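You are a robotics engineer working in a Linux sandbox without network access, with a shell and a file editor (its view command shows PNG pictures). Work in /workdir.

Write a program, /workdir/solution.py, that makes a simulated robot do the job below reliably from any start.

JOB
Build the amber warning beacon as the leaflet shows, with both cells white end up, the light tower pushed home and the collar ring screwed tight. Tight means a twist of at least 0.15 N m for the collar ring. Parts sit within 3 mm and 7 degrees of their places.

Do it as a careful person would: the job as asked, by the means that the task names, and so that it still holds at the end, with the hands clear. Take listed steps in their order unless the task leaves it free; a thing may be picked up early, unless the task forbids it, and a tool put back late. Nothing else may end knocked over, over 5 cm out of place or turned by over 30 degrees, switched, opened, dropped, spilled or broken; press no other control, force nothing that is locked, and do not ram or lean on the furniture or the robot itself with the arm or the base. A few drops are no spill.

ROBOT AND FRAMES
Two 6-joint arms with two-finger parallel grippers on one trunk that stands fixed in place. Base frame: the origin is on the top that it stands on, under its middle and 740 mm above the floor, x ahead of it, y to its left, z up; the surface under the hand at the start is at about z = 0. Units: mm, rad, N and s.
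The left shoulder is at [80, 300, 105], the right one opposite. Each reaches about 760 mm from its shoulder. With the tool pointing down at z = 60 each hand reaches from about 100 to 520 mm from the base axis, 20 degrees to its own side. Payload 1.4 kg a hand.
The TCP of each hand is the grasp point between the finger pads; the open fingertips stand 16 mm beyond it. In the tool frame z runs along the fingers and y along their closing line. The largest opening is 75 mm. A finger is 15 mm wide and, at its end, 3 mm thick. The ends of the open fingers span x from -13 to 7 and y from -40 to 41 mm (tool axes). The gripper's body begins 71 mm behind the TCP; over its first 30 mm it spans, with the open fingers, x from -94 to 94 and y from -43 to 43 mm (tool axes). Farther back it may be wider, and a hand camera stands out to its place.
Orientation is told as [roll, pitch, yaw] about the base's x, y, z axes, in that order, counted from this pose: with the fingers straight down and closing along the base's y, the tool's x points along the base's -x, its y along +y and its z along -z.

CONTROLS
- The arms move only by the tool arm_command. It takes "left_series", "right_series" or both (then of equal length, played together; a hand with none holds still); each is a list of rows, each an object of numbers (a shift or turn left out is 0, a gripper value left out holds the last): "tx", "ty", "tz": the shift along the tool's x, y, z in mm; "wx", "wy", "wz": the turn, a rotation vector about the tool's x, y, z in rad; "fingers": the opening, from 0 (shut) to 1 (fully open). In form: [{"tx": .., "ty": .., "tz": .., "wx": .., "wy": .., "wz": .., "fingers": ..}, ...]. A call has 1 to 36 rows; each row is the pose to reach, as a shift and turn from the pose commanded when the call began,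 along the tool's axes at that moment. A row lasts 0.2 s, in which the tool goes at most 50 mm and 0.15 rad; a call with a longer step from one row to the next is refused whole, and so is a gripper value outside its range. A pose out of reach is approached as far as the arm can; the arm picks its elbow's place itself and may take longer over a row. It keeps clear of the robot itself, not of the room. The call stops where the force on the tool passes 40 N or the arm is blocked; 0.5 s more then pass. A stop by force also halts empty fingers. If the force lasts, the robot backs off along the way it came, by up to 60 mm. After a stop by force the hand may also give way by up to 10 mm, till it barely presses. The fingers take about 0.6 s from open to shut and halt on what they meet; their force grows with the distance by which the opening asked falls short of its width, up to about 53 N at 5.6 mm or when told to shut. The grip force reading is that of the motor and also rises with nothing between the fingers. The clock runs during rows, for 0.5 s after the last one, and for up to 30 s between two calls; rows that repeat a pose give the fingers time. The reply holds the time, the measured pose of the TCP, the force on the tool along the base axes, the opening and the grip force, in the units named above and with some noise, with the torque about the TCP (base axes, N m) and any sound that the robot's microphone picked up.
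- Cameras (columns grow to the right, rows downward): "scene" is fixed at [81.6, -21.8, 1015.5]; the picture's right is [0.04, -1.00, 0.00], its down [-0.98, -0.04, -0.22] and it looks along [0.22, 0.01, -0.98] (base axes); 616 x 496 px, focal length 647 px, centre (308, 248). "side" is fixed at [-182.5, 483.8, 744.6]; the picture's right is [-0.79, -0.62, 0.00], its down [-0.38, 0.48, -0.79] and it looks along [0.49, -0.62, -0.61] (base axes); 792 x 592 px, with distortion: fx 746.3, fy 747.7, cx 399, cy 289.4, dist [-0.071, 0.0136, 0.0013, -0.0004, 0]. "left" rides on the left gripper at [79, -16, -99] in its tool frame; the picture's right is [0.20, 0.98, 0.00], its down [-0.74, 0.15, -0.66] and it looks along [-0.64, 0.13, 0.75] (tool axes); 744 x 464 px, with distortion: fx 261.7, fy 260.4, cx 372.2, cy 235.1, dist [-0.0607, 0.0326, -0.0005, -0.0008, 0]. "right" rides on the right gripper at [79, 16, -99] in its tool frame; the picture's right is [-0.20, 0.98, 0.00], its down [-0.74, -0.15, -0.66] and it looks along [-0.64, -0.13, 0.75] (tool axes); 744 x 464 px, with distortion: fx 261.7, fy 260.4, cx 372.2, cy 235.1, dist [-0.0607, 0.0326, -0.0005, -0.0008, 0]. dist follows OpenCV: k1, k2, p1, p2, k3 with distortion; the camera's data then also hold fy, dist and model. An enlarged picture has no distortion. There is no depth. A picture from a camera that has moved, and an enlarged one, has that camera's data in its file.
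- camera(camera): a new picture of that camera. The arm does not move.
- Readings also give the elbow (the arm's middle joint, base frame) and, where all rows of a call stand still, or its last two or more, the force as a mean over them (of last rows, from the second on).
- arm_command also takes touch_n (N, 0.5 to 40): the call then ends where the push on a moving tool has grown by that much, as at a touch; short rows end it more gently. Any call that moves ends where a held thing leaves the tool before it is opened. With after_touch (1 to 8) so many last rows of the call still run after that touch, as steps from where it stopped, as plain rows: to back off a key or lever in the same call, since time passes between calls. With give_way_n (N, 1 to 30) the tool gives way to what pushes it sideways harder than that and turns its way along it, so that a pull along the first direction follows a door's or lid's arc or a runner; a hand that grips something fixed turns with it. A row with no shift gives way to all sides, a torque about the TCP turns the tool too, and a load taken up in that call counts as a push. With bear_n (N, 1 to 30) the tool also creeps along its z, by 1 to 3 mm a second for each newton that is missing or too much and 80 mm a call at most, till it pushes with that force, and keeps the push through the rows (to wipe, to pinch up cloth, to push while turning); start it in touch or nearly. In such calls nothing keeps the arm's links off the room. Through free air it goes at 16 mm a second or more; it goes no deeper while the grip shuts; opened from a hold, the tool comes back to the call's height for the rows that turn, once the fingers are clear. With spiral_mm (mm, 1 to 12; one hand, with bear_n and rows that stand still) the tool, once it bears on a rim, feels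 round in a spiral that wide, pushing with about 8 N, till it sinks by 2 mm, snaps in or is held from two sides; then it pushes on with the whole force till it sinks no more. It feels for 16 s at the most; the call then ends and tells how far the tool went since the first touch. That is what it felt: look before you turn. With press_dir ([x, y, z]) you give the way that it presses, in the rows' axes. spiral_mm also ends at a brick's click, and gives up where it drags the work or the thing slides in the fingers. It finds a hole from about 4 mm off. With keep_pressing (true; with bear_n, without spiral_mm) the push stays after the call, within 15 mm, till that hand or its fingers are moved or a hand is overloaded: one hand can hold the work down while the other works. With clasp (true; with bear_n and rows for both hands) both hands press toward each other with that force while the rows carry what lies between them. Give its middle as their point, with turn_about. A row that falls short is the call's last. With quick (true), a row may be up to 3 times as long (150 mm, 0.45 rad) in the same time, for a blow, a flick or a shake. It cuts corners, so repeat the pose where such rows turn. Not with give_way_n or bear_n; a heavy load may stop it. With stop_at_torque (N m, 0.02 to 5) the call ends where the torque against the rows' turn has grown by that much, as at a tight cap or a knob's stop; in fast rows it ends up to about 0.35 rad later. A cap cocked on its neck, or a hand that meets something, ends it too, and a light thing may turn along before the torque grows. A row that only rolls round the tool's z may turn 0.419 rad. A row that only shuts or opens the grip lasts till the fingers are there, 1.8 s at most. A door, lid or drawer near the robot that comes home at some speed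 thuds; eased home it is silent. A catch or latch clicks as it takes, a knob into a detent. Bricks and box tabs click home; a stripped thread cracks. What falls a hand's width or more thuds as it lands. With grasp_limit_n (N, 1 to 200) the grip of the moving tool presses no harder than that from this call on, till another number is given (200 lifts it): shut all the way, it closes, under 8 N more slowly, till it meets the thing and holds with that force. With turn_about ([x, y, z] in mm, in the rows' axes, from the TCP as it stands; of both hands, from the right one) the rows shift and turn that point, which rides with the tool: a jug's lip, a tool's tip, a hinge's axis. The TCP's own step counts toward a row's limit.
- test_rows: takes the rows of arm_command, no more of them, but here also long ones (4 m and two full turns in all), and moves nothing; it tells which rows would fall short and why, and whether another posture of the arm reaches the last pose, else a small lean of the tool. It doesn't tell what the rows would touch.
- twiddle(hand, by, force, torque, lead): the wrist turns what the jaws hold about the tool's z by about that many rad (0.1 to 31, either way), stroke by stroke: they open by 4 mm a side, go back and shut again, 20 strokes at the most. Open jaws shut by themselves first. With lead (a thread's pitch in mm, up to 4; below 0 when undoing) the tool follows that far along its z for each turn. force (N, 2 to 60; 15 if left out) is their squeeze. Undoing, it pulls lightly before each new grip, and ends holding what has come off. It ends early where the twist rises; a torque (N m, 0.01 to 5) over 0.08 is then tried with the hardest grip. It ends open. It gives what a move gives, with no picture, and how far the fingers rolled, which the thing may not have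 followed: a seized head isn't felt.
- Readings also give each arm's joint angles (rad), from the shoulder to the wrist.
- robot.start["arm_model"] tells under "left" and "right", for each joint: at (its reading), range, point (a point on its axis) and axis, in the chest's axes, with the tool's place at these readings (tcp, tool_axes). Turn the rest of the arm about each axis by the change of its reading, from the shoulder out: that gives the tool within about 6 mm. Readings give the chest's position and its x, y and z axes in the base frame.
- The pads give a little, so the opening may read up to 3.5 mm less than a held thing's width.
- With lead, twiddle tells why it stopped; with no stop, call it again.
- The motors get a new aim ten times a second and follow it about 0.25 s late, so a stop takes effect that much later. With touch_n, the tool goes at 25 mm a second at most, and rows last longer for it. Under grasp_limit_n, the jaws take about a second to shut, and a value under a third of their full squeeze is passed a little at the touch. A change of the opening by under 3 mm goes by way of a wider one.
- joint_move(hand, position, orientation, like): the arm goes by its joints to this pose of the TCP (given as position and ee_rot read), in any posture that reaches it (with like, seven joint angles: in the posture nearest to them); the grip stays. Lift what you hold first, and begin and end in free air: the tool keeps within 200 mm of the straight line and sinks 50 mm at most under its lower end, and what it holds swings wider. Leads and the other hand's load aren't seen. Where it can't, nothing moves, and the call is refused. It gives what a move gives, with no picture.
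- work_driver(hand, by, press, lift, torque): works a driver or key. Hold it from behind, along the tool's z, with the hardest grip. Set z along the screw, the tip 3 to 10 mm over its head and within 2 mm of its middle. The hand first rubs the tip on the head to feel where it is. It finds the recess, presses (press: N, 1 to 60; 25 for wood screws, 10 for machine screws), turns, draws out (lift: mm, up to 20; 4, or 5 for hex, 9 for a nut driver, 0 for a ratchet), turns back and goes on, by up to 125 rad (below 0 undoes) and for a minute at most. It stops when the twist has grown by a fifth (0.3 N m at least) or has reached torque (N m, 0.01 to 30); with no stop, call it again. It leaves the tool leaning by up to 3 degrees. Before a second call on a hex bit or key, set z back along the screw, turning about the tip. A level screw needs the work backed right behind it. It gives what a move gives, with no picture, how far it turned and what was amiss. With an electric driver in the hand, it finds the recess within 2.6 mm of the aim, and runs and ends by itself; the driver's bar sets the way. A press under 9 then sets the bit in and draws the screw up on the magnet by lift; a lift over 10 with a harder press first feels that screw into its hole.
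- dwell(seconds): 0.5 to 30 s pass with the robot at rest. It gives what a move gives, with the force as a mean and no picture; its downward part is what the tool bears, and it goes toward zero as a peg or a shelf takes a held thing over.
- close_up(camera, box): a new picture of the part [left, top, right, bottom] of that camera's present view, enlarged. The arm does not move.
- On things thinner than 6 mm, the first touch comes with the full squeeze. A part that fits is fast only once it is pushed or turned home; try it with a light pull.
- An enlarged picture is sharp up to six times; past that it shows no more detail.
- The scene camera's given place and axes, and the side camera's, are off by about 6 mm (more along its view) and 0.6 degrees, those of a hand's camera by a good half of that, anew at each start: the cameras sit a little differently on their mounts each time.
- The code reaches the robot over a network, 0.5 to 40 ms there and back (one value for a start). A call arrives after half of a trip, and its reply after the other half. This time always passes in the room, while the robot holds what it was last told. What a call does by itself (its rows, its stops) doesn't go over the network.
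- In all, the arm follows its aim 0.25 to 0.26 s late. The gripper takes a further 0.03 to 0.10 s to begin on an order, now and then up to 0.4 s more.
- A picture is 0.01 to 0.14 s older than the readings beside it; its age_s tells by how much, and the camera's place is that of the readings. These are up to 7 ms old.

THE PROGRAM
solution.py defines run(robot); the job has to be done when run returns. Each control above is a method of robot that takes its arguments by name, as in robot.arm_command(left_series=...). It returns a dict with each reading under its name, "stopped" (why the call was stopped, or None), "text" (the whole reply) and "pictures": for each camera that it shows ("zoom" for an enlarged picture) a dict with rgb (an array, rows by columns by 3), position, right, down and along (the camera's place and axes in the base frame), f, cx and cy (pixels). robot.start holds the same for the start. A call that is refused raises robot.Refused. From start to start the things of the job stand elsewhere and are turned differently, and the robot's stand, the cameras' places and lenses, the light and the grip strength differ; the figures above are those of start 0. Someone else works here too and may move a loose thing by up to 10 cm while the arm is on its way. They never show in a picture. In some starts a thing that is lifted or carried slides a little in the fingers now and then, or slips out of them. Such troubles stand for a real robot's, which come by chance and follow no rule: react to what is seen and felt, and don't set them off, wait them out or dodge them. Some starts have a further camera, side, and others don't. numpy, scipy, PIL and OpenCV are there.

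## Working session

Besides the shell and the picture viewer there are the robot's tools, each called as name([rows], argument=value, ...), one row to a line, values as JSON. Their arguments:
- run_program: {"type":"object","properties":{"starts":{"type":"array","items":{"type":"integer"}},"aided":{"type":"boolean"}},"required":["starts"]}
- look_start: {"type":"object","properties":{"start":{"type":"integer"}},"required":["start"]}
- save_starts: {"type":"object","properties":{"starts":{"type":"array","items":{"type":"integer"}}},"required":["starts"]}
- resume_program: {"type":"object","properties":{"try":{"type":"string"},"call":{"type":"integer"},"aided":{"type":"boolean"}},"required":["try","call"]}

Start 0 reads:
time_s: 0.0
left_position: [396.4, 296.8, 108.7]
left_ee_rot: [-0.003, 0.026, 0.0]
left_force: [-1.0, -0.6, 0.7]
left_torque: [0.01, -0.01, 0.01]
left_width: 75.0
left_gripper_force: 0.1
left_joint angles: [0.007, 0.449, 0.0, 1.342, 1.375, 1.567, 0.007]
left_elbow: [195.0, 299.1, 343.0]
right_position: [398.9, -296.4, 117.2]
right_ee_rot: [0.007, 0.029, 0.012]
right_force: [-0.6, 1.1, -0.8]
right_torque: [-0.01, 0.02, 0.0]
right_width: 75.0
right_gripper_force: 0.0
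right_joint angles: [0.007, 0.466, 0.0, 1.286, 1.421, 1.564, -0.005]
right_elbow: [198.1, -299.0, 340.8]
chest position: [0.1, -0.0, 104.9]
chest axes: [[1.0, 0.0, 0.0], [0.0, 1.0, 0.0], [0.0, 0.0, 1.0]]
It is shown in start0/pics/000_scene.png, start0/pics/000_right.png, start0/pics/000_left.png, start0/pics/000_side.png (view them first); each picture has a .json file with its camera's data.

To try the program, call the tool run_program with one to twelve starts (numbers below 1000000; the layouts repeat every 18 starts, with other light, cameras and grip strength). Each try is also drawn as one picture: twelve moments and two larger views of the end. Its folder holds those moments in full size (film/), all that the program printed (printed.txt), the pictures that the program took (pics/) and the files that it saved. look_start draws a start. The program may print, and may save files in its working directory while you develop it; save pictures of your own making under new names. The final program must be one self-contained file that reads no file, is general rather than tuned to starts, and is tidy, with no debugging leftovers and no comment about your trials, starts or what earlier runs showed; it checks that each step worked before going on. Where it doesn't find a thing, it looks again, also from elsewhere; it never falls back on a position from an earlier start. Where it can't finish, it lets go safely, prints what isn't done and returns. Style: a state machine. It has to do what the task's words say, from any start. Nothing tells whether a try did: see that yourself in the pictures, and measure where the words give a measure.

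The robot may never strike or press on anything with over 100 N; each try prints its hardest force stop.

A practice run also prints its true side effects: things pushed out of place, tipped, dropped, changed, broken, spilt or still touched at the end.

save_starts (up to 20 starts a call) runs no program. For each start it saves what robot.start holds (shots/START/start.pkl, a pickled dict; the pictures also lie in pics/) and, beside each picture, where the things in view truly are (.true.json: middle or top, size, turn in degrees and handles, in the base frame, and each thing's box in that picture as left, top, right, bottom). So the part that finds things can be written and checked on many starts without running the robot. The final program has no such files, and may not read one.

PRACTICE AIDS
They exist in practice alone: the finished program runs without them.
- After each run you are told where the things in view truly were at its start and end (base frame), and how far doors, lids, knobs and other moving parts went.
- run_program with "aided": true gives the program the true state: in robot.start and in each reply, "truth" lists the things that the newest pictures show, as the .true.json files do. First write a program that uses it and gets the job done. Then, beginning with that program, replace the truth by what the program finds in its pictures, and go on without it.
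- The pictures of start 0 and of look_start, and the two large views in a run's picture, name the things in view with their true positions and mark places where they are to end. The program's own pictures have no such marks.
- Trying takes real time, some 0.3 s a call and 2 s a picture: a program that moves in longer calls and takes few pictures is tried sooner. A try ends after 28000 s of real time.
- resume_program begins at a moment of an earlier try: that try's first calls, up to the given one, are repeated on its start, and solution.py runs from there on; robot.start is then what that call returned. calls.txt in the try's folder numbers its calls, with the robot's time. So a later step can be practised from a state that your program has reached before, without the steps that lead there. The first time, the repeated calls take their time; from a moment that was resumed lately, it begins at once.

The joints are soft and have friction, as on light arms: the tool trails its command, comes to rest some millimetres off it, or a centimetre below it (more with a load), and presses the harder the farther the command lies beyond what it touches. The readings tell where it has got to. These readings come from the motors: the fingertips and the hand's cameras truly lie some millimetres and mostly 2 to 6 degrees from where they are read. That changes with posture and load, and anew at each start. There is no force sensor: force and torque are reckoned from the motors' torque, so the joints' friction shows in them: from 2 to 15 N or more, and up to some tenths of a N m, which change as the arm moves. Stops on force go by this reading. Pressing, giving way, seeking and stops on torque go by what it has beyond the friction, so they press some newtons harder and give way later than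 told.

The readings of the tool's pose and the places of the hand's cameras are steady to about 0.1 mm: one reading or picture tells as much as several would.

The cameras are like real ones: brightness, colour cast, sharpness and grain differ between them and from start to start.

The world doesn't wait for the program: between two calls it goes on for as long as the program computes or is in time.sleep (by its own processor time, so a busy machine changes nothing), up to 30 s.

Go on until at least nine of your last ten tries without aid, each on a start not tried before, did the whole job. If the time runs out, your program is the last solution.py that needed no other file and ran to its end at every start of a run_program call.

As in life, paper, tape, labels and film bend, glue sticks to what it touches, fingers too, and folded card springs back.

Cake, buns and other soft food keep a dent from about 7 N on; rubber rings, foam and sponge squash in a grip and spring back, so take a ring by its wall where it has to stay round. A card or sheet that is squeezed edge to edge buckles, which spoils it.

```bash
cd /workdir && ls -laR . | head -50 && cat start0/pics/*.json; nproc; free -g; python3 -V
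```

```text
.:
total 16
drwxr-xr-x  4 agent agent 4096 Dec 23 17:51 .
drwxr-xr-x 22 root  root  4096 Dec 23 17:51 ..
drwxr-xr-x  2 agent agent 4096 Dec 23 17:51 pics
drwxr-xr-x  3 agent agent 4096 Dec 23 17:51 start0

./pics:
total 8
drwxr-xr-x 2 agent agent 4096 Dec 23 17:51 .
drwxr-xr-x 4 agent agent 4096 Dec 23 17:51 ..

./start0:
total 12
drwxr-xr-x 3 agent agent 4096 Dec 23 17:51 .
drwxr-xr-x 4 agent agent 4096 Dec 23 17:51 ..
drwxr-xr-x 2 agent agent 4096 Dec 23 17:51 pics

./start0/pics:
total 2060
drwxr-xr-x 2 agent agent   4096 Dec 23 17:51 .
drwxr-xr-x 3 agent agent   4096 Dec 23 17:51 ..
-rw-r--r-- 1 agent agent    275 Jan  1  1970 000_left.json
-rw-r--r-- 1 agent agent 496492 Jan  1  1970 000_left.png
-rw-r--r-- 1 agent agent    276 Jan  1  1970 000_right.json
-rw-r--r-- 1 agent agent 405661 Jan  1  1970 000_right.png
-rw-r--r-- 1 agent agent    195 Jan  1  1970 000_scene.json
-rw-r--r-- 1 agent agent 469011 Jan  1  1970 000_scene.png
-rw-r--r-- 1 agent agent    274 Jan  1  1970 000_side.json
-rw-r--r-- 1 agent agent 704017 Jan  1  1970 000_side.png
{"position": [321.4, 280.5, 210.8], "right": [-0.2021, 0.9794, 0.0013], "down": [0.7559, 0.1552, 0.6361], "along": [0.6229, 0.1295, -0.7716], "f": 261.7, "cx": 372.2, "cy": 235.1, "fy": 260.4, "dist": [-0.0607, 0.0326, -0.0005, -0.0008, 0], "model": "radial", "age_s": 0.047}{"position": [322.3, -282.7, 219.6], "right": [0.1923, 0.9813, 0.0005], "down": [0.7604, -0.1493, 0.6321], "along": [0.6204, -0.1212, -0.7749], "f": 261.7, "cx": 372.2, "cy": 235.1, "fy": 260.4, "dist": [-0.0607, 0.0326, -0.0005, -0.0008, 0], "model": "radial", "age_s": 0.05}{"position": [81.6, -21.8, 1015.5], "right": [0.0391, -0.9992, 0.0], "down": [-0.9754, -0.0381, -0.2171], "along": [0.2169, 0.0085, -0.9761], "f": 647.2, "cx": 308.0, "cy":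 248.0, "age_s": 0.024}{"position": [-182.5, 483.8, 744.6], "right": [-0.7881, -0.6155, 0.0], "down": [-0.3751, 0.4803, -0.7928], "along": [0.488, -0.6248, -0.6095], "f": 746.3, "cx": 399.0, "cy": 289.4, "fy": 747.7, "dist": [-0.071, 0.0136, 0.0013, -0.0004, 0], "model": "radial", "age_s": 0.049}2
               total        used        free      shared  buff/cache   available
Mem:               3           0           3           0           0           3
Swap:              0           0           0
Python 3.13.15
```

View /workdir/start0/pics/000_scene.png

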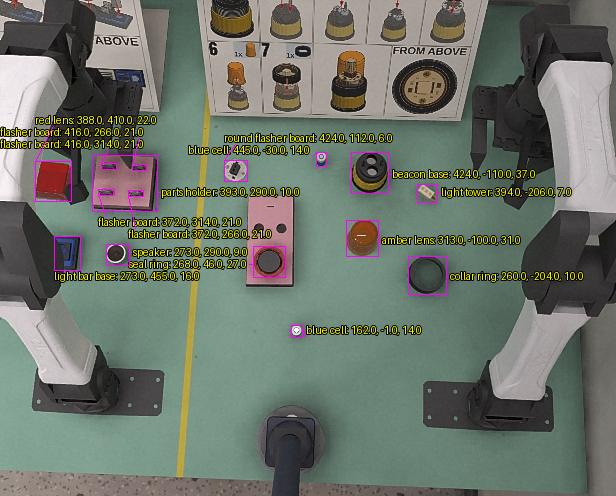

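View /workdir/start0/pics/000_right.png

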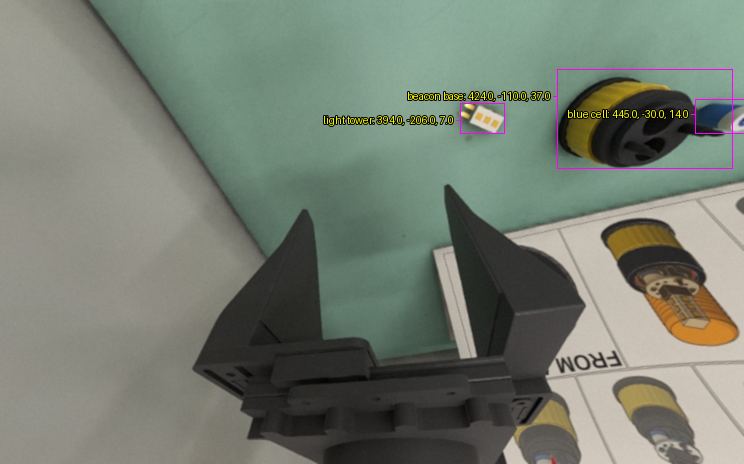

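View /workdir/start0/pics/000_left.png

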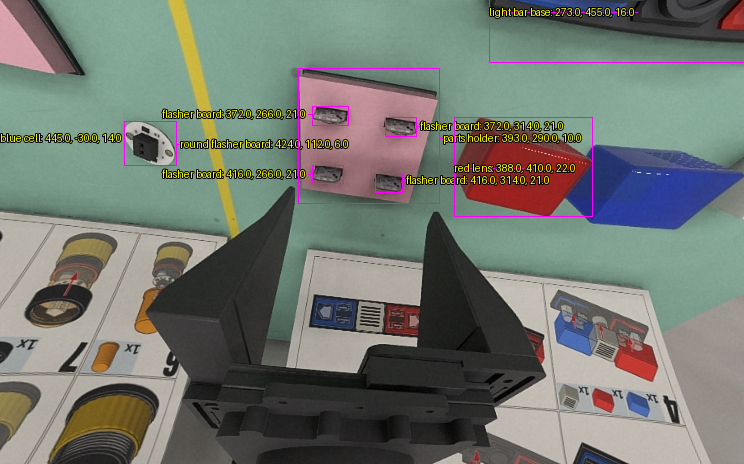

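View /workdir/start0/pics/000_side.png

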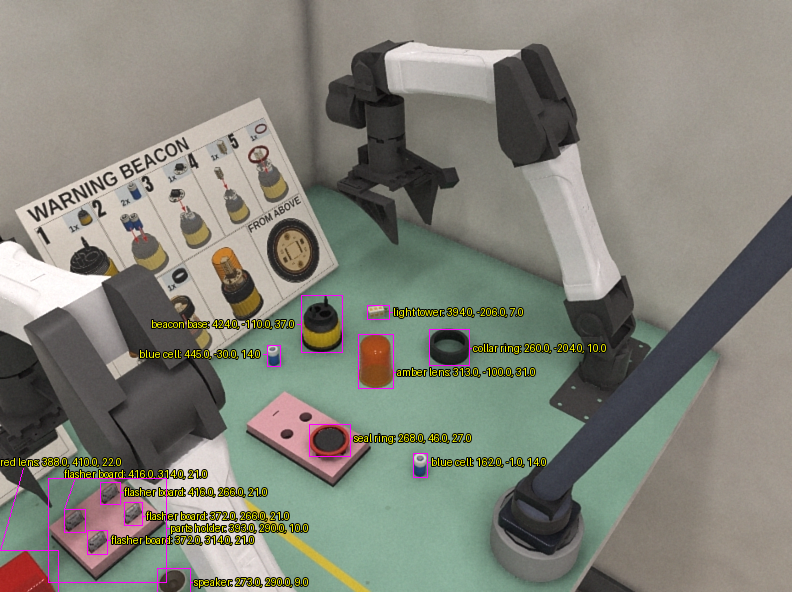

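save_starts(starts=[0,1,2,3,4,5,6,7,8,9,10,11,12,13,14,15,16,17])

```text
shots/0: start.pkl, pics/000_scene.true.json, pics/000_right.true.json, pics/000_left.true.json, pics/000_side.true.json
shots/1: start.pkl, pics/000_scene.true.json, pics/000_right.true.json, pics/000_left.true.json, pics/000_side.true.json
shots/2: start.pkl, pics/000_scene.true.json, pics/000_right.true.json, pics/000_left.true.json, pics/000_side.true.json
shots/3: start.pkl, pics/000_scene.true.json, pics/000_right.true.json, pics/000_left.true.json, pics/000_side.true.json
shots/4: start.pkl, pics/000_scene.true.json, pics/000_right.true.json, pics/000_left.true.json, pics/000_side.true.json
shots/5: start.pkl, pics/000_scene.true.json, pics/000_right.true.json, pics/000_left.true.json, pics/000_side.true.json
shots/6: start.pkl, pics/000_scene.true.json, pics/000_right.true.json, pics/000_left.true.json, pics/000_side.true.json
shots/7: start.pkl, pics/000_scene.true.json, pics/000_right.true.json, pics/000_left.true.json, pics/000_side.true.json
shots/8: start.pkl, pics/000_scene.true.json, pics/000_right.true.json, pics/000_left.true.json, pics/000_side.true.json
shots/9: start.pkl, pics/000_scene.true.json, pics/000_right.true.json, pics/000_left.true.json, pics/000_side.true.json
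shots/10: start.pkl, pics/000_scene.true.json, pics/000_right.true.json, pics/000_left.true.json, pics/000_side.true.json
shots/11: start.pkl, pics/000_scene.true.json, pics/000_right.true.json, pics/000_left.true.json, pics/000_side.true.json
shots/12: start.pkl, pics/000_scene.true.json, pics/000_right.true.json, pics/000_left.true.json, pics/000_side.true.json
shots/13: start.pkl, pics/000_scene.true.json, pics/000_right.true.json, pics/000_left.true.json, pics/000_side.true.json
shots/14: start.pkl, pics/000_scene.true.json, pics/000_right.true.json, pics/000_left.true.json, pics/000_side.true.json
shots/15: start.pkl, pics/000_scene.true.json, pics/000_right.true.json, pics/000_left.true.json, pics/000_side.true.json
shots/16: start.pkl, pics/000_scene.true.json, pics/000_right.true.json, pics/000_left.true.json, pics/000_side.true.json
shots/17: start.pkl, pics/000_scene.true.json, pics/000_right.true.json, pics/000_left.true.json, pics/000_side.true.json
```

```bash
cd /workdir && ls -R shots | head -40; cat shots/0/pics/*scene*.true.json 2>/dev/null || find shots/0; python3 -c "import cv2, scipy, numpy, PIL; print(cv2.__version__, scipy.__version__, numpy.__version__, PIL.__version__)"; pip list 2>/dev/null
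```

```text
shots:
0
1
10
11
12
13
14
15
16
17
2
3
4
5
6
7
8
9

shots/0:
pics
start.pkl

shots/0/pics:
000_left.json
000_left.png
000_left.true.json
000_right.json
000_right.png
000_right.true.json
000_scene.json
000_scene.png
000_scene.true.json
000_side.json
000_side.png
000_side.true.json

shots/1:
pics
{"time_s": 0.0, "things": [{"name": "beacon base", "centre": [424.0, -110.0, 37.0], "size": [59.0, 59.0, 74.0], "yaw": 5.0, "tilt": 0, "foot_top_z": [0.0, 74.0], "box": [351, 152, 388, 193]}, {"name": "blue cell", "centre": [445.0, -30.0, 14.0], "size": [15.0, 15.0, 27.0], "yaw": -137.0, "tilt": 0, "foot_top_z": [0.0, 27.0], "box": [316, 152, 326, 166]}, {"name": "blue cell", "centre": [162.0, -1.0, 14.0], "size": [15.0, 15.0, 27.0], "yaw": 59.0, "tilt": 0, "foot_top_z": [0.0, 27.0], "box": [291, 325, 302, 337]}, {"name": "round flasher board", "centre": [424.0, 112.0, 6.0], "size": [36.0, 36.0, 12.0], "yaw": -21.0, "tilt": 0, "foot_top_z": [0.0, 12.0], "box": [224, 160, 247, 181]}, {"name": "seal ring", "centre": [268.0, 46.0, 27.0], "size": [50.0, 50.0, 4.0], "yaw": 92.0, "tilt": 0, "foot_top_z": [25.0, 29.0], "box": [253, 246, 285, 277]}, {"name": "amber lens", "centre": [313.0, -100.0, 31.0], "size": [50.0, 50.0, 62.0], "yaw": 10.0, "tilt": 0, "foot_top_z": [0.0, 62.0], "box": [346, 220, 378, 256]}, {"name": "light tower", "centre": [394.0, -206.0, 7.0], "size": [13.0, 13.0, 32.0], "yaw": 144.0, "tilt": 90, "foot_top_z": [0.0, 13.0], "box": [417, 184, 437, 202]}, {"name": "collar ring", "centre": [260.0, -204.0, 10.0], "size": [59.0, 59.0, 20.0], "yaw": -178.0, "tilt": 0, "foot_top_z": [0.0, 20.0], "box": [408, 256, 446, 294]}, {"name": "flasher board", "centre": [416.0, 314.0, 21.0], "size": [21.0, 6.0, 34.0], "yaw": -90.0, "tilt": 2, "foot_top_z": [4.0, 38.0], "box":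 [101, 163, 116, 169]}, {"name": "flasher board", "centre": [372.0, 314.0, 21.0], "size": [21.0, 6.0, 34.0], "yaw": -90.0, "tilt": 2, "foot_top_z": [4.0, 38.0], "box": [98, 189, 114, 195]}, {"name": "flasher board", "centre": [416.0, 266.0, 21.0], "size": [21.0, 6.0, 34.0], "yaw": -90.0, "tilt": 2, "foot_top_z": [4.0, 38.0], "box": [132, 164, 146, 170]}, {"name": "flasher board", "centre": [372.0, 266.0, 21.0], "size": [21.0, 6.0, 34.0], "yaw": -90.0, "tilt": 2, "foot_top_z": [4.0, 38.0], "box": [128, 190, 143, 196]}, {"name": "parts holder", "centre": [393.0, 290.0, 10.0], "size": [96.0, 88.0, 20.0], "yaw": -90.0, "tilt": 0, "foot_top_z": [0.0, 20.0], "box": [92, 155, 157, 211]}, {"name": "red lens", "centre": [388.0, 410.0, 22.0], "size": [74.0, 50.0, 44.0], "yaw": -94.0, "tilt": 0, "foot_top_z": [0.0, 44.0], "box": [35, 161, 71, 201]}, {"name": "speaker", "centre": [273.0, 290.0, 9.0], "size": [31.0, 31.0, 18.0], "yaw": 90.0, "tilt": 0, "foot_top_z": [0.0, 18.0], "box": [106, 244, 129, 265]}, {"name": "light bar base", "centre": [273.0, 455.0, 16.0], "size": [202.0, 54.0, 31.0], "yaw": -90.0, "tilt": 0, "foot_top_z": [0.0, 31.0], "box": [54, 236, 80, 270]}]}4.12.0 1.16.1 2.3.5 12.3.0
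```

```bash
cd /workdir && cat > show_truth.py <<'E'
import json,glob,pickle,numpy as np
for s in range(18):
    T={}
    for f in sorted(glob.glob(f'shots/{s}/pics/*.true.json')):
        for t in json.load(open(f))['things']:
            T[(t['name'],tuple(t['centre']))]=t
    print('---',s)
    for k,t in sorted(T.items()):
        if t['name'] in ('beacon base','blue cell','round flasher board','seal ring','amber lens','light tower','collar ring'):
            print('   ',t['name'],t['centre'],t['size'],t['yaw'],t['tilt'],t['foot_top_z'])
    print('    others',[(k[0],k[1]) for k,t in sorted(T.items()) if t['name'] not in ('beacon base','blue cell','round flasher board','seal ring','amber lens','light tower','collar ring')])
E
python3 show_truth.py; python3 - <<'E'
import pickle
d=pickle.load(open('/workdir/shots/0/start.pkl','rb'))
for k,v in d.items():
    if k=='pictures': print(k,{c:{kk:(vv if kk!='rgb' else vv.shape) for kk,vv in p.items()} for c,p in v.items()})
    else: print(k,v)
E
```

```text
--- 0
    amber lens [313.0, -100.0, 31.0] [50.0, 50.0, 62.0] 10.0 0 [0.0, 62.0]
    beacon base [424.0, -110.0, 37.0] [59.0, 59.0, 74.0] 5.0 0 [0.0, 74.0]
    blue cell [162.0, -1.0, 14.0] [15.0, 15.0, 27.0] 59.0 0 [0.0, 27.0]
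    blue cell [445.0, -30.0, 14.0] [15.0, 15.0, 27.0] -137.0 0 [0.0, 27.0]
    collar ring [260.0, -204.0, 10.0] [59.0, 59.0, 20.0] -178.0 0 [0.0, 20.0]
    light tower [394.0, -206.0, 7.0] [13.0, 13.0, 32.0] 144.0 90 [0.0, 13.0]
    round flasher board [424.0, 112.0, 6.0] [36.0, 36.0, 12.0] -21.0 0 [0.0, 12.0]
    seal ring [268.0, 46.0, 27.0] [50.0, 50.0, 4.0] 92.0 0 [25.0, 29.0]
    others [('flasher board', (372.0, 266.0, 21.0)), ('flasher board', (372.0, 314.0, 21.0)), ('flasher board', (416.0, 266.0, 21.0)), ('flasher board', (416.0, 314.0, 21.0)), ('light bar base', (273.0, 455.0, 16.0)), ('parts holder', (393.0, 290.0, 10.0)), ('red lens', (388.0, 410.0, 22.0)), ('speaker', (273.0, 290.0, 9.0))]
--- 1
    amber lens [351.0, -281.0, 31.0] [50.0, 50.0, 62.0] 155.0 0 [0.0, 62.0]
    beacon base [350.0, -79.0, 37.0] [59.0, 59.0, 74.0] -96.0 0 [0.0, 74.0]
    blue cell [76.0, -56.0, 14.0] [15.0, 15.0, 27.0] 52.0 0 [0.0, 27.0]
    blue cell [337.0, 73.0, 14.0] [15.0, 15.0, 27.0] 13.0 0 [0.0, 27.0]
    collar ring [196.0, -319.0, 10.0] [59.0, 59.0, 20.0] -163.0 0 [0.0, 20.0]
    light tower [138.0, -224.0, 7.0] [13.0, 13.0, 32.0] 155.0 90 [0.0, 13.0]
    round flasher board [205.0, -156.0, 6.0] [36.0, 36.0, 12.0] 84.0 0 [0.0, 12.0]
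    seal ring [187.0, -19.0, 27.0] [50.0, 50.0, 4.0] 90.0 0 [25.0, 29.0]
    others [('flasher board', (272.0, 216.0, 21.0)), ('flasher board', (272.0, 264.0, 21.0)), ('flasher board', (316.0, 216.0, 21.0)), ('flasher board', (316.0, 264.0, 21.0)), ('leaflet', (517.0, 405.0, 133.0)), ('leaflet', (525.0, -171.0, 133.0)), ('parts holder', (293.0, 240.0, 10.0)), ('red lens', (288.0, 360.0, 22.0))]
--- 2
    amber lens [265.0, -416.0, 31.0] [50.0, 50.0, 62.0] 176.0 0 [0.0, 62.0]
    beacon base [307.0, -328.0, 37.0] [59.0, 59.0, 74.0] -73.0 0 [0.0, 74.0]
    blue cell [145.0, -485.0, 14.0] [15.0, 15.0, 27.0] -76.0 0 [0.0, 27.0]
    blue cell [472.0, -148.0, 14.0] [15.0, 15.0, 27.0] 168.0 0 [0.0, 27.0]
    collar ring [192.0, -312.0, 10.0] [59.0, 59.0, 20.0] -55.0 0 [0.0, 20.0]
    light tower [384.0, -449.0, 7.0] [13.0, 13.0, 32.0] 46.0 90 [0.0, 13.0]
    round flasher board [353.0, -83.0, 6.0] [36.0, 36.0, 12.0] -21.0 0 [0.0, 12.0]
    seal ring [296.0, -224.0, 27.0] [50.0, 50.0, 4.0] 85.0 0 [25.0, 29.0]
    others [('flasher board', (372.0, 64.0, 21.0)), ('flasher board', (416.0, 64.0, 21.0)), ('leaflet', (539.0, -443.0, 133.0)), ('leaflet', (617.0, 205.0, 133.0)), ('light bar base', (273.0, 205.0, 16.0)), ('parts holder', (334.0, -228.0, 15.0)), ('parts holder', (393.0, 40.0, 10.0)), ('red lens', (388.0, 160.0, 22.0))]
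--- 3
    amber lens [269.0, -263.0, 31.0] [50.0, 50.0, 62.0] -176.0 0 [0.0, 62.0]
    beacon base [328.0, -146.0, 37.0] [59.0, 59.0, 74.0] 92.0 0 [0.0, 74.0]
    blue cell [244.0, -148.0, 14.0] [15.0, 15.0, 27.0] 56.0 0 [0.0, 27.0]
    blue cell [370.0, 102.0, 14.0] [15.0, 15.0, 27.0] -176.0 0 [0.0, 27.0]
    collar ring [380.0, -62.0, 10.0] [59.0, 59.0, 20.0] -4.0 0 [0.0, 20.0]
    light tower [283.0, -77.0, 7.0] [13.0, 13.0, 32.0] 19.0 90 [0.0, 13.0]
    round flasher board [199.0, -70.0, 6.0] [36.0, 36.0, 12.0] -158.0 0 [0.0, 12.0]
    seal ring [159.0, 39.0, 27.0] [50.0, 50.0, 4.0] 87.0 0 [25.0, 29.0]
    others [('flasher board', (372.0, 266.0, 21.0)), ('flasher board', (372.0, 314.0, 21.0)), ('flasher board', (416.0, 266.0, 21.0)), ('flasher board', (416.0, 314.0, 21.0)), ('light bar base', (273.0, 455.0, 16.0)), ('parts holder', (393.0, 290.0, 10.0)), ('red lens', (388.0, 410.0, 22.0)), ('speaker', (273.0, 290.0, 9.0))]
--- 4
    amber lens [438.0, -446.0, 31.0] [50.0, 50.0, 62.0] -165.0 0 [0.0, 62.0]
    beacon base [288.0, -390.0, 37.0] [59.0, 59.0, 74.0] 137.0 0 [0.0, 74.0]
    blue cell [388.0, -288.0, 14.0] [15.0, 15.0, 27.0] -95.0 0 [0.0, 27.0]
    blue cell [441.0, -200.0, 14.0] [15.0, 15.0, 27.0] -22.0 0 [0.0, 27.0]
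    collar ring [382.0, -347.0, 10.0] [59.0, 59.0, 20.0] 13.0 0 [0.0, 20.0]
    light tower [205.0, -394.0, 7.0] [13.0, 13.0, 32.0] -16.0 90 [0.0, 13.0]
    round flasher board [126.0, -475.0, 6.0] [36.0, 36.0, 12.0] -49.0 0 [0.0, 12.0]
    seal ring [176.0, -189.0, 27.0] [50.0, 50.0, 4.0] 79.0 0 [25.0, 29.0]
    others [('flasher board', (372.0, 64.0, 21.0)), ('flasher board', (416.0, 64.0, 21.0)), ('leaflet', (617.0, 205.0, 133.0)), ('leaflet', (627.0, -333.0, 133.0)), ('light bar base', (273.0, 205.0, 16.0)), ('parts holder', (213.0, -196.0, 15.0)), ('parts holder', (393.0, 40.0, 10.0)), ('red lens', (388.0, 160.0, 22.0))]
--- 5
    amber lens [259.0, 49.0, 31.0] [50.0, 50.0, 62.0] 130.0 0 [0.0, 62.0]
    beacon base [360.0, -301.0, 37.0] [59.0, 59.0, 74.0] -58.0 0 [0.0, 74.0]
    blue cell [248.0, -204.0, 14.0] [15.0, 15.0, 27.0] -22.0 0 [0.0, 27.0]
    blue cell [356.0, 126.0, 14.0] [15.0, 15.0, 27.0] -164.0 0 [0.0, 27.0]
    collar ring [167.0, -23.0, 10.0] [59.0, 59.0, 20.0] -59.0 0 [0.0, 20.0]
    light tower [302.0, -203.0, 7.0] [13.0, 13.0, 32.0] -177.0 90 [0.0, 13.0]
    round flasher board [191.0, -325.0, 6.0] [36.0, 36.0, 12.0] 57.0 0 [0.0, 12.0]
    seal ring [272.0, -75.0, 27.0] [50.0, 50.0, 4.0] 74.0 0 [25.0, 29.0]
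    others [('flasher board', (372.0, 216.0, 21.0)), ('flasher board', (372.0, 264.0, 21.0)), ('flasher board', (416.0, 216.0, 21.0)), ('flasher board', (416.0, 264.0, 21.0)), ('light bar base', (273.0, 405.0, 16.0)), ('parts holder', (393.0, 240.0, 10.0)), ('red lens', (388.0, 360.0, 22.0)), ('speaker', (273.0, 240.0, 9.0))]
--- 6
    amber lens [466.0, -353.0, 31.0] [50.0, 50.0, 62.0] -1.0 0 [0.0, 62.0]
    beacon base [459.0, -239.0, 37.0] [59.0, 59.0, 74.0] 70.0 0 [0.0, 74.0]
    blue cell [162.0, -396.0, 14.0] [15.0, 15.0, 27.0] 36.0 0 [0.0, 27.0]
    blue cell [398.0, -25.0, 14.0] [15.0, 15.0, 27.0] -90.0 0 [0.0, 27.0]
    collar ring [266.0, -402.0, 10.0] [59.0, 59.0, 20.0] -126.0 0 [0.0, 20.0]
    light tower [361.0, -98.0, 7.0] [13.0, 13.0, 32.0] 37.0 90 [0.0, 13.0]
    round flasher board [353.0, -192.0, 6.0] [36.0, 36.0, 12.0] -152.0 0 [0.0, 12.0]
    seal ring [198.0, -135.0, 27.0] [50.0, 50.0, 4.0] 57.0 0 [25.0, 29.0]
    others [('flasher board', (372.0, 116.0, 21.0)), ('flasher board', (372.0, 164.0, 21.0)), ('flasher board', (416.0, 116.0, 21.0)), ('flasher board', (416.0, 164.0, 21.0)), ('leaflet', (617.0, 305.0, 133.0)), ('light bar base', (273.0, 305.0, 16.0)), ('parts holder', (393.0, 140.0, 10.0)), ('red lens', (388.0, 260.0, 22.0))]
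--- 7
    amber lens [203.0, -269.0, 31.0] [50.0, 50.0, 62.0] -96.0 0 [0.0, 62.0]
    beacon base [420.0, -118.0, 37.0] [59.0, 59.0, 74.0] -35.0 0 [0.0, 74.0]
    blue cell [96.0, 18.0, 14.0] [15.0, 15.0, 27.0] -34.0 0 [0.0, 27.0]
    blue cell [225.0, -133.0, 14.0] [15.0, 15.0, 27.0] 63.0 0 [0.0, 27.0]
    collar ring [291.0, -274.0, 10.0] [59.0, 59.0, 20.0] -41.0 0 [0.0, 20.0]
    light tower [269.0, -338.0, 7.0] [13.0, 13.0, 32.0] -91.0 90 [0.0, 13.0]
    round flasher board [321.0, -121.0, 6.0] [36.0, 36.0, 12.0] -158.0 0 [0.0, 12.0]
    seal ring [170.0, -31.0, 27.0] [50.0, 50.0, 4.0] 101.0 0 [25.0, 29.0]
    others [('flasher board', (372.0, 216.0, 21.0)), ('flasher board', (372.0, 264.0, 21.0)), ('flasher board', (416.0, 216.0, 21.0)), ('flasher board', (416.0, 264.0, 21.0)), ('light bar base', (273.0, 405.0, 16.0)), ('parts holder', (393.0, 240.0, 10.0)), ('red lens', (388.0, 360.0, 22.0)), ('speaker', (273.0, 240.0, 9.0))]
--- 8
    amber lens [330.0, -328.0, 31.0] [50.0, 50.0, 62.0] -13.0 0 [0.0, 62.0]
    beacon base [322.0, -202.0, 37.0] [59.0, 59.0, 74.0] -96.0 0 [0.0, 74.0]
    blue cell [158.0, -158.0, 14.0] [15.0, 15.0, 27.0] -119.0 0 [0.0, 27.0]
    blue cell [422.0, -50.0, 14.0] [15.0, 15.0, 27.0] 58.0 0 [0.0, 27.0]
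    collar ring [147.0, -47.0, 10.0] [59.0, 59.0, 20.0] 50.0 0 [0.0, 20.0]
    light tower [238.0, -151.0, 7.0] [13.0, 13.0, 32.0] -151.0 90 [0.0, 13.0]
    round flasher board [138.0, -212.0, 6.0] [36.0, 36.0, 12.0] 114.0 0 [0.0, 12.0]
    seal ring [285.0, -30.0, 27.0] [50.0, 50.0, 4.0] 86.0 0 [25.0, 29.0]
    others [('flasher board', (372.0, 216.0, 21.0)), ('flasher board', (372.0, 264.0, 21.0)), ('flasher board', (416.0, 216.0, 21.0)), ('flasher board', (416.0, 264.0, 21.0)), ('light bar base', (273.0, 405.0, 16.0)), ('parts holder', (393.0, 240.0, 10.0)), ('red lens', (388.0, 360.0, 22.0)), ('speaker', (273.0, 240.0, 9.0))]
--- 9
    amber lens [133.0, -66.0, 31.0] [50.0, 50.0, 62.0] -124.0 0 [0.0, 62.0]
    beacon base [317.0, -138.0, 37.0] [59.0, 59.0, 74.0] -111.0 0 [0.0, 74.0]
    blue cell [264.0, 166.0, 14.0] [15.0, 15.0, 27.0] 144.0 0 [0.0, 27.0]
    blue cell [341.0, -36.0, 14.0] [15.0, 15.0, 27.0] 137.0 0 [0.0, 27.0]
    collar ring [364.0, -303.0, 10.0] [59.0, 59.0, 20.0] 18.0 0 [0.0, 20.0]
    light tower [177.0, 40.0, 7.0] [13.0, 13.0, 32.0] -35.0 90 [0.0, 13.0]
    round flasher board [438.0, -81.0, 6.0] [36.0, 36.0, 12.0] 163.0 0 [0.0, 12.0]
    seal ring [278.0, 51.0, 27.0] [50.0, 50.0, 4.0] 86.0 0 [25.0, 29.0]
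    others [('flasher board', (372.0, 266.0, 21.0)), ('flasher board', (372.0, 314.0, 21.0)), ('flasher board', (416.0, 266.0, 21.0)), ('flasher board', (416.0, 314.0, 21.0)), ('light bar base', (273.0, 455.0, 16.0)), ('parts holder', (393.0, 290.0, 10.0)), ('red lens', (388.0, 410.0, 22.0)), ('speaker', (273.0, 290.0, 9.0))]
--- 10
    amber lens [302.0, -306.0, 31.0] [50.0, 50.0, 62.0] 14.0 0 [0.0, 62.0]
    beacon base [203.0, -420.0, 37.0] [59.0, 59.0, 74.0] 20.0 0 [0.0, 74.0]
    blue cell [228.0, -169.0, 14.0] [15.0, 15.0, 27.0] -173.0 0 [0.0, 27.0]
    blue cell [363.0, -70.0, 14.0] [15.0, 15.0, 27.0] -124.0 0 [0.0, 27.0]
    collar ring [410.0, -428.0, 10.0] [59.0, 59.0, 20.0] -65.0 0 [0.0, 20.0]
    light tower [339.0, -447.0, 7.0] [13.0, 13.0, 32.0] -161.0 90 [0.0, 13.0]
    round flasher board [380.0, -324.0, 6.0] [36.0, 36.0, 12.0] 123.0 0 [0.0, 12.0]
    seal ring [304.0, -168.0, 27.0] [50.0, 50.0, 4.0] 61.0 0 [25.0, 29.0]
    others [('flasher board', (372.0, 116.0, 21.0)), ('flasher board', (372.0, 164.0, 21.0)), ('flasher board', (416.0, 116.0, 21.0)), ('flasher board', (416.0, 164.0, 21.0)), ('light bar base', (273.0, 305.0, 16.0)), ('parts holder', (338.0, -187.0, 15.0)), ('parts holder', (393.0, 140.0, 10.0)), ('red lens', (388.0, 260.0, 22.0))]
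--- 11
    amber lens [446.0, -80.0, 31.0] [50.0, 50.0, 62.0] 43.0 0 [0.0, 62.0]
    beacon base [189.0, 53.0, 37.0] [59.0, 59.0, 74.0] -11.0 0 [0.0, 74.0]
    blue cell [233.0, -125.0, 14.0] [15.0, 15.0, 27.0] -174.0 0 [0.0, 27.0]
    blue cell [436.0, 44.0, 8.0] [15.0, 15.0, 27.0] -112.0 90 [-3.0, 18.0]
    collar ring [340.0, -247.0, 10.0] [59.0, 59.0, 20.0] -135.0 0 [0.0, 20.0]
    light tower [349.0, -134.0, 7.0] [13.0, 13.0, 32.0] -100.0 90 [0.0, 13.0]
    round flasher board [169.0, -106.0, 6.0] [36.0, 36.0, 12.0] -167.0 0 [0.0, 12.0]
    seal ring [299.0, 57.0, 27.0] [50.0, 50.0, 4.0] 69.0 0 [25.0, 29.0]
    others [('flasher board', (372.0, 266.0, 21.0)), ('flasher board', (372.0, 314.0, 21.0)), ('flasher board', (416.0, 266.0, 21.0)), ('flasher board', (416.0, 314.0, 21.0)), ('light bar base', (273.0, 455.0, 16.0)), ('parts holder', (393.0, 290.0, 10.0)), ('red lens', (388.0, 410.0, 22.0)), ('speaker', (273.0, 290.0, 9.0))]
--- 12
    amber lens [339.0, -240.0, 31.0] [50.0, 50.0, 62.0] 75.0 0 [0.0, 62.0]
    beacon base [117.0, -79.0, 37.0] [59.0, 59.0, 74.0] 169.0 0 [0.0, 74.0]
    blue cell [446.0, -56.0, 14.0] [15.0, 15.0, 27.0] -100.0 0 [0.0, 27.0]
    blue cell [458.0, 19.0, 14.0] [15.0, 15.0, 27.0] 76.0 0 [0.0, 27.0]
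    collar ring [209.0, -226.0, 10.0] [59.0, 59.0, 20.0] -74.0 0 [0.0, 20.0]
    light tower [304.0, -339.0, 7.0] [13.0, 13.0, 32.0] 45.0 90 [0.0, 13.0]
    round flasher board [414.0, -193.0, 6.0] [36.0, 36.0, 12.0] -147.0 0 [0.0, 12.0]
    seal ring [301.0, -13.0, 27.0] [50.0, 50.0, 4.0] 58.0 0 [25.0, 29.0]
    others [('flasher board', (372.0, 166.0, 21.0)), ('flasher board', (372.0, 214.0, 21.0)), ('flasher board', (416.0, 166.0, 21.0)), ('flasher board', (416.0, 214.0, 21.0)), ('light bar base', (273.0, 355.0, 16.0)), ('parts holder', (393.0, 190.0, 10.0)), ('red lens', (388.0, 310.0, 22.0)), ('speaker', (273.0, 190.0, 9.0))]
--- 13
    amber lens [94.0, -39.0, 31.0] [50.0, 50.0, 62.0] 94.0 0 [0.0, 62.0]
    beacon base [246.0, -72.0, 37.0] [59.0, 59.0, 74.0] -15.0 0 [0.0, 74.0]
    blue cell [70.0, 50.0, 14.0] [15.0, 15.0, 27.0] -46.0 0 [0.0, 27.0]
    blue cell [241.0, 163.0, 14.0] [15.0, 15.0, 27.0] -128.0 0 [0.0, 27.0]
    collar ring [268.0, -207.0, 10.0] [59.0, 59.0, 20.0] 127.0 0 [0.0, 20.0]
    light tower [152.0, -189.0, 7.0] [13.0, 13.0, 32.0] 21.0 90 [0.0, 13.0]
    round flasher board [349.0, -51.0, 6.0] [36.0, 36.0, 12.0] -165.0 0 [0.0, 12.0]
    seal ring [219.0, 54.0, 27.0] [50.0, 50.0, 4.0] 93.0 0 [25.0, 29.0]
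    others [('flasher board', (272.0, 266.0, 21.0)), ('flasher board', (272.0, 314.0, 21.0)), ('flasher board', (316.0, 266.0, 21.0)), ('flasher board', (316.0, 314.0, 21.0)), ('leaflet', (517.0, -118.0, 133.0)), ('leaflet', (517.0, 455.0, 133.0)), ('parts holder', (293.0, 290.0, 10.0)), ('red lens', (288.0, 410.0, 22.0))]
--- 14
    amber lens [285.0, -97.0, 31.0] [50.0, 50.0, 62.0] 45.0 0 [0.0, 62.0]
    beacon base [180.0, -46.0, 37.0] [59.0, 59.0, 74.0] -17.0 0 [0.0, 74.0]
    blue cell [112.0, -105.0, 14.0] [15.0, 15.0, 27.0] 39.0 0 [0.0, 27.0]
    blue cell [241.0, 136.0, 14.0] [15.0, 15.0, 27.0] -138.0 0 [0.0, 27.0]
    collar ring [302.0, -324.0, 10.0] [59.0, 59.0, 20.0] 94.0 0 [0.0, 20.0]
    light tower [211.0, -145.0, 7.0] [13.0, 13.0, 32.0] 119.0 90 [0.0, 13.0]
    round flasher board [274.0, -252.0, 6.0] [36.0, 36.0, 12.0] 29.0 0 [0.0, 12.0]
    seal ring [295.0, 59.0, 27.0] [50.0, 50.0, 4.0] 86.0 0 [25.0, 29.0]
    others [('flasher board', (372.0, 266.0, 21.0)), ('flasher board', (372.0, 314.0, 21.0)), ('flasher board', (416.0, 266.0, 21.0)), ('flasher board', (416.0, 314.0, 21.0)), ('leaflet', (528.0, -152.0, 133.0)), ('parts holder', (393.0, 290.0, 10.0)), ('red lens', (388.0, 410.0, 22.0)), ('speaker', (273.0, 290.0, 9.0))]
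--- 15
    amber lens [93.0, -119.0, 31.0] [50.0, 50.0, 62.0] -28.0 0 [0.0, 62.0]
    beacon base [379.0, -192.0, 37.0] [59.0, 59.0, 74.0] -159.0 0 [0.0, 74.0]
    blue cell [216.0, -198.0, 14.0] [15.0, 15.0, 27.0] 101.0 0 [0.0, 27.0]
    blue cell [406.0, -298.0, 14.0] [15.0, 15.0, 27.0] 81.0 0 [0.0, 27.0]
    collar ring [332.0, -364.0, 10.0] [59.0, 59.0, 20.0] -103.0 0 [0.0, 20.0]
    light tower [237.0, -254.0, 7.0] [13.0, 13.0, 32.0] -122.0 90 [0.0, 13.0]
    round flasher board [228.0, -321.0, 6.0] [36.0, 36.0, 12.0] 79.0 0 [0.0, 12.0]
    seal ring [302.0, -61.0, 27.0] [50.0, 50.0, 4.0] 89.0 0 [25.0, 29.0]
    others [('flasher board', (372.0, 166.0, 21.0)), ('flasher board', (372.0, 214.0, 21.0)), ('flasher board', (416.0, 166.0, 21.0)), ('flasher board', (416.0, 214.0, 21.0)), ('light bar base', (273.0, 355.0, 16.0)), ('parts holder', (393.0, 190.0, 10.0)), ('red lens', (388.0, 310.0, 22.0)), ('speaker', (273.0, 190.0, 9.0))]
--- 16
    amber lens [446.0, -78.0, 31.0] [50.0, 50.0, 62.0] 156.0 0 [0.0, 62.0]
    beacon base [252.0, -111.0, 37.0] [59.0, 59.0, 74.0] -102.0 0 [0.0, 74.0]
    blue cell [335.0, 82.0, 8.0] [15.0, 15.0, 27.0] -8.0 90 [-3.0, 18.0]
    blue cell [340.0, -141.0, 14.0] [15.0, 15.0, 27.0] -78.0 0 [0.0, 27.0]
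    collar ring [440.0, -202.0, 10.0] [59.0, 59.0, 20.0] -113.0 0 [0.0, 20.0]
    light tower [220.0, -295.0, 7.0] [13.0, 13.0, 32.0] -95.0 90 [0.0, 13.0]
    round flasher board [250.0, -210.0, 6.0] [36.0, 36.0, 12.0] 80.0 0 [0.0, 12.0]
    seal ring [223.0, 40.0, 27.0] [50.0, 50.0, 4.0] 78.0 0 [25.0, 29.0]
    others [('flasher board', (372.0, 216.0, 21.0)), ('flasher board', (372.0, 264.0, 21.0)), ('flasher board', (416.0, 216.0, 21.0)), ('flasher board', (416.0, 264.0, 21.0)), ('light bar base', (273.0, 405.0, 16.0)), ('parts holder', (393.0, 240.0, 10.0)), ('red lens', (388.0, 360.0, 22.0)), ('speaker', (273.0, 240.0, 9.0))]
--- 17
    amber lens [284.0, -286.0, 31.0] [50.0, 50.0, 62.0] -70.0 0 [0.0, 62.0]
    beacon base [159.0, -75.0, 37.0] [59.0, 59.0, 74.0] 41.0 0 [0.0, 74.0]
    blue cell [302.0, -81.0, 14.0] [15.0, 15.0, 27.0] 11.0 0 [0.0, 27.0]
    blue cell [337.0, 121.0, 14.0] [15.0, 15.0, 27.0] -29.0 0 [0.0, 27.0]
    collar ring [303.0, -153.0, 10.0] [59.0, 59.0, 20.0] 117.0 0 [0.0, 20.0]
    light tower [378.0, -113.0, 7.0] [13.0, 13.0, 32.0] 8.0 90 [0.0, 13.0]
    round flasher board [129.0, -171.0, 6.0] [36.0, 36.0, 12.0] 140.0 0 [0.0, 12.0]
    seal ring [178.0, 57.0, 27.0] [50.0, 50.0, 4.0] 102.0 0 [25.0, 29.0]
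    others [('flasher board', (322.0, 266.0, 21.0)), ('flasher board', (322.0, 314.0, 21.0)), ('flasher board', (366.0, 266.0, 21.0)), ('flasher board', (366.0, 314.0, 21.0)), ('leaflet', (547.0, -203.0, 133.0)), ('parts holder', (343.0, 290.0, 10.0)), ('red lens', (338.0, 410.0, 22.0)), ('speaker', (223.0, 290.0, 9.0))]
stopped None
text time_s: 0.0
left_position: [396.4, 296.8, 108.7]
left_ee_rot: [-0.003, 0.026, 0.0]
left_force: [-1.0, -0.6, 0.7]
left_torque: [0.01, -0.01, 0.01]
left_width: 75.0
left_gripper_force: 0.1
left_joint angles: [0.007, 0.449, 0.0, 1.342, 1.375, 1.567, 0.007]
left_elbow: [195.0, 299.1, 343.0]
right_position: [398.9, -296.4, 117.2]
right_ee_rot: [0.007, 0.029, 0.012]
right_force: [-0.6, 1.1, -0.8]
right_torque: [-0.01, 0.02, 0.0]
right_width: 75.0
right_gripper_force: 0.0
right_joint angles: [0.007, 0.466, 0.0, 1.286, 1.421, 1.564, -0.005]
right_elbow: [198.1, -299.0, 340.8]
chest position: [0.1, -0.0, 104.9]
chest axes: [[1.0, 0.0, 0.0], [0.0, 1.0, 0.0], [0.0, 0.0, 1.0]]
time_s 0.0
left_position [396.4, 296.8, 108.7]
left_ee_rot [-0.003, 0.026, 0.0]
left_force [-1.0, -0.6, 0.7]
left_torque [0.01, -0.01, 0.01]
left_width 75.0
left_gripper_force 0.1
left_joint angles [0.007, 0.449, 0.0, 1.342, 1.375, 1.567, 0.007]
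left_elbow [195.0, 299.1, 343.0]
right_position [398.9, -296.4, 117.2]
right_ee_rot [0.007, 0.029, 0.012]
right_force [-0.6, 1.1, -0.8]
right_torque [-0.01, 0.02, 0.0]
right_width 75.0
right_gripper_force 0.0
right_joint angles [0.007, 0.466, 0.0, 1.286, 1.421, 1.564, -0.005]
right_elbow [198.1, -299.0, 340.8]
chest position [0.1, -0.0, 104.9]
chest axes [[1.0, 0.0, 0.0], [0.0, 1.0, 0.0], [0.0, 0.0, 1.0]]
pictures {'scene': {'position': array([  81.6,  -21.8, 1015.5]), 'right': array([ 0.0391, -0.9992,  0.    ]), 'down': array([-0.9754, -0.0381, -0.2171]), 'along': array([ 0.2169,  0.0085, -0.9761]), 'f': 647.2, 'cx': 308.0, 'cy': 248.0, 'age_s': 0.024, 'rgb': (496, 616, 3)}, 'right': {'position': array([ 322.3, -282.7,  219.6]), 'right': array([1.923e-01, 9.813e-01, 5.000e-04]), 'down': array([ 0.7604, -0.1493,  0.6321]), 'along': array([ 0.6204, -0.1212, -0.7749]), 'f': 261.7, 'cx': 372.2, 'cy': 235.1, 'fy': 260.4, 'dist': array([-0.0607,  0.0326, -0.0005, -0.0008,  0.    ]), 'model': 'radial', 'age_s': 0.05, 'rgb': (464, 744, 3)}, 'left': {'position': array([321.4, 280.5, 210.8]), 'right': array([-0.2021,  0.9794,  0.0013]), 'down': array([0.7559, 0.1552, 0.6361]), 'along': array([ 0.6229,  0.1295, -0.7716]), 'f': 261.7, 'cx': 372.2, 'cy': 235.1, 'fy': 260.4, 'dist': array([-0.0607,  0.0326, -0.0005, -0.0008,  0.    ]), 'model': 'radial', 'age_s': 0.047, 'rgb': (464, 744, 3)}, 'side': {'position': array([-182.5,  483.8,  744.6]), 'right': array([-0.7881, -0.6155,  0.    ]), 'down': array([-0.3751,  0.4803, -0.7928]), 'along': array([ 0.488 , -0.6248, -0.6095]), 'f': 746.3, 'cx': 399.0, 'cy': 289.4, 'fy': 747.7, 'dist': array([-0.071 ,  0.0136,  0.0013, -0.0004,  0.    ]), 'model': 'radial', 'age_s': 0.049, 'rgb': (592, 792, 3)}}
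arm_model {'left': {'at': [0.00698, 0.4489, 0.0, 1.34251, 1.37602, 1.56678, 0.0075], 'range': [[-2.58309, 3.01942], [-1.53589, 2.05949], [0.0, 0.0], [0.03491, 3.05433], [-1.53589, 1.53589], [0.03491, 3.10669], [-2.05949, 2.05949]], 'point': [[60.0, 300.0, -40.9], [80.0, 299.8, 0.0], [80.0, 299.8, 0.0], [194.6, 299.0, 237.9], [446.7, 297.3, 242.8], [484.3, 297.0, 167.8], [443.9, 297.2, 133.6]], 'axis': [[0.0, 0.0, -1.0], [0.007, 1.0, 0.0], [0.0, 0.0, 0.0], [0.007, 1.0, 0.0], [0.007, 1.0, 0.0], [0.9996, -0.007, -0.0258], [0.0259, 0.0038, 0.9997]], 'slides': [False, False, False, False, False, False, False], 'tcp': [396.5, 296.7, 3.8], 'tool_axes': [[-0.9997, -0.0006, 0.0259], [-0.0007, 1.0, -0.0038], [-0.0259, -0.0038, -0.9997]]}, 'right': {'at': [0.00768, 0.4653, 0.0, 1.28596, 1.4207, 1.56364, -0.00454], 'range': [[-2.58309, 3.01942], [-1.53589, 2.05949], [0.0, 0.0], [0.03491, 3.05433], [-1.53589, 1.53589], [0.03491, 3.10669], [-2.05949, 2.05949]], 'point': [[60.0, -300.0, -40.9], [80.0, -299.8, 0.0], [80.0, -299.8, 0.0], [198.5, -298.9, 236.0], [450.3, -297.0, 251.0], [487.5, -296.8, 175.8], [446.9, -296.8, 141.7]], 'axis': [[0.0, 0.0, 1.0], [-0.0076, 1.0, 0.0], [0.0, 0.0, 0.0], [-0.0076, 1.0, 0.0], [-0.0076, 1.0, 0.0], [-0.9995, -0.0076, 0.0304], [-0.0305, 0.0069, -0.9995]], 'slides': [False, False, False, False, False, False, False], 'tcp': [399.0, -296.4, 12.1], 'tool_axes': [[-0.9995, -0.0122, 0.0304], [-0.012, 0.9999, 0.0073], [-0.0305, 0.0069, -0.9995]]}}
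```

```bash
cd /workdir && python3 - <<'E'
from PIL import Image, ImageDraw
for g in range(3):
    im=Image.new('RGB',(616*3,496*2))
    for i in range(6):
        s=g*6+i
        a=Image.open(f'shots/{s}/pics/000_scene.png').convert('RGB')
        ImageDraw.Draw(a).text((5,480),str(s),fill=(255,255,0))
        im.paste(a,((i%3)*616,(i//3)*496))
    im.save(f'pics/scenes{g}.png')
E
```

```text
(no output)
```

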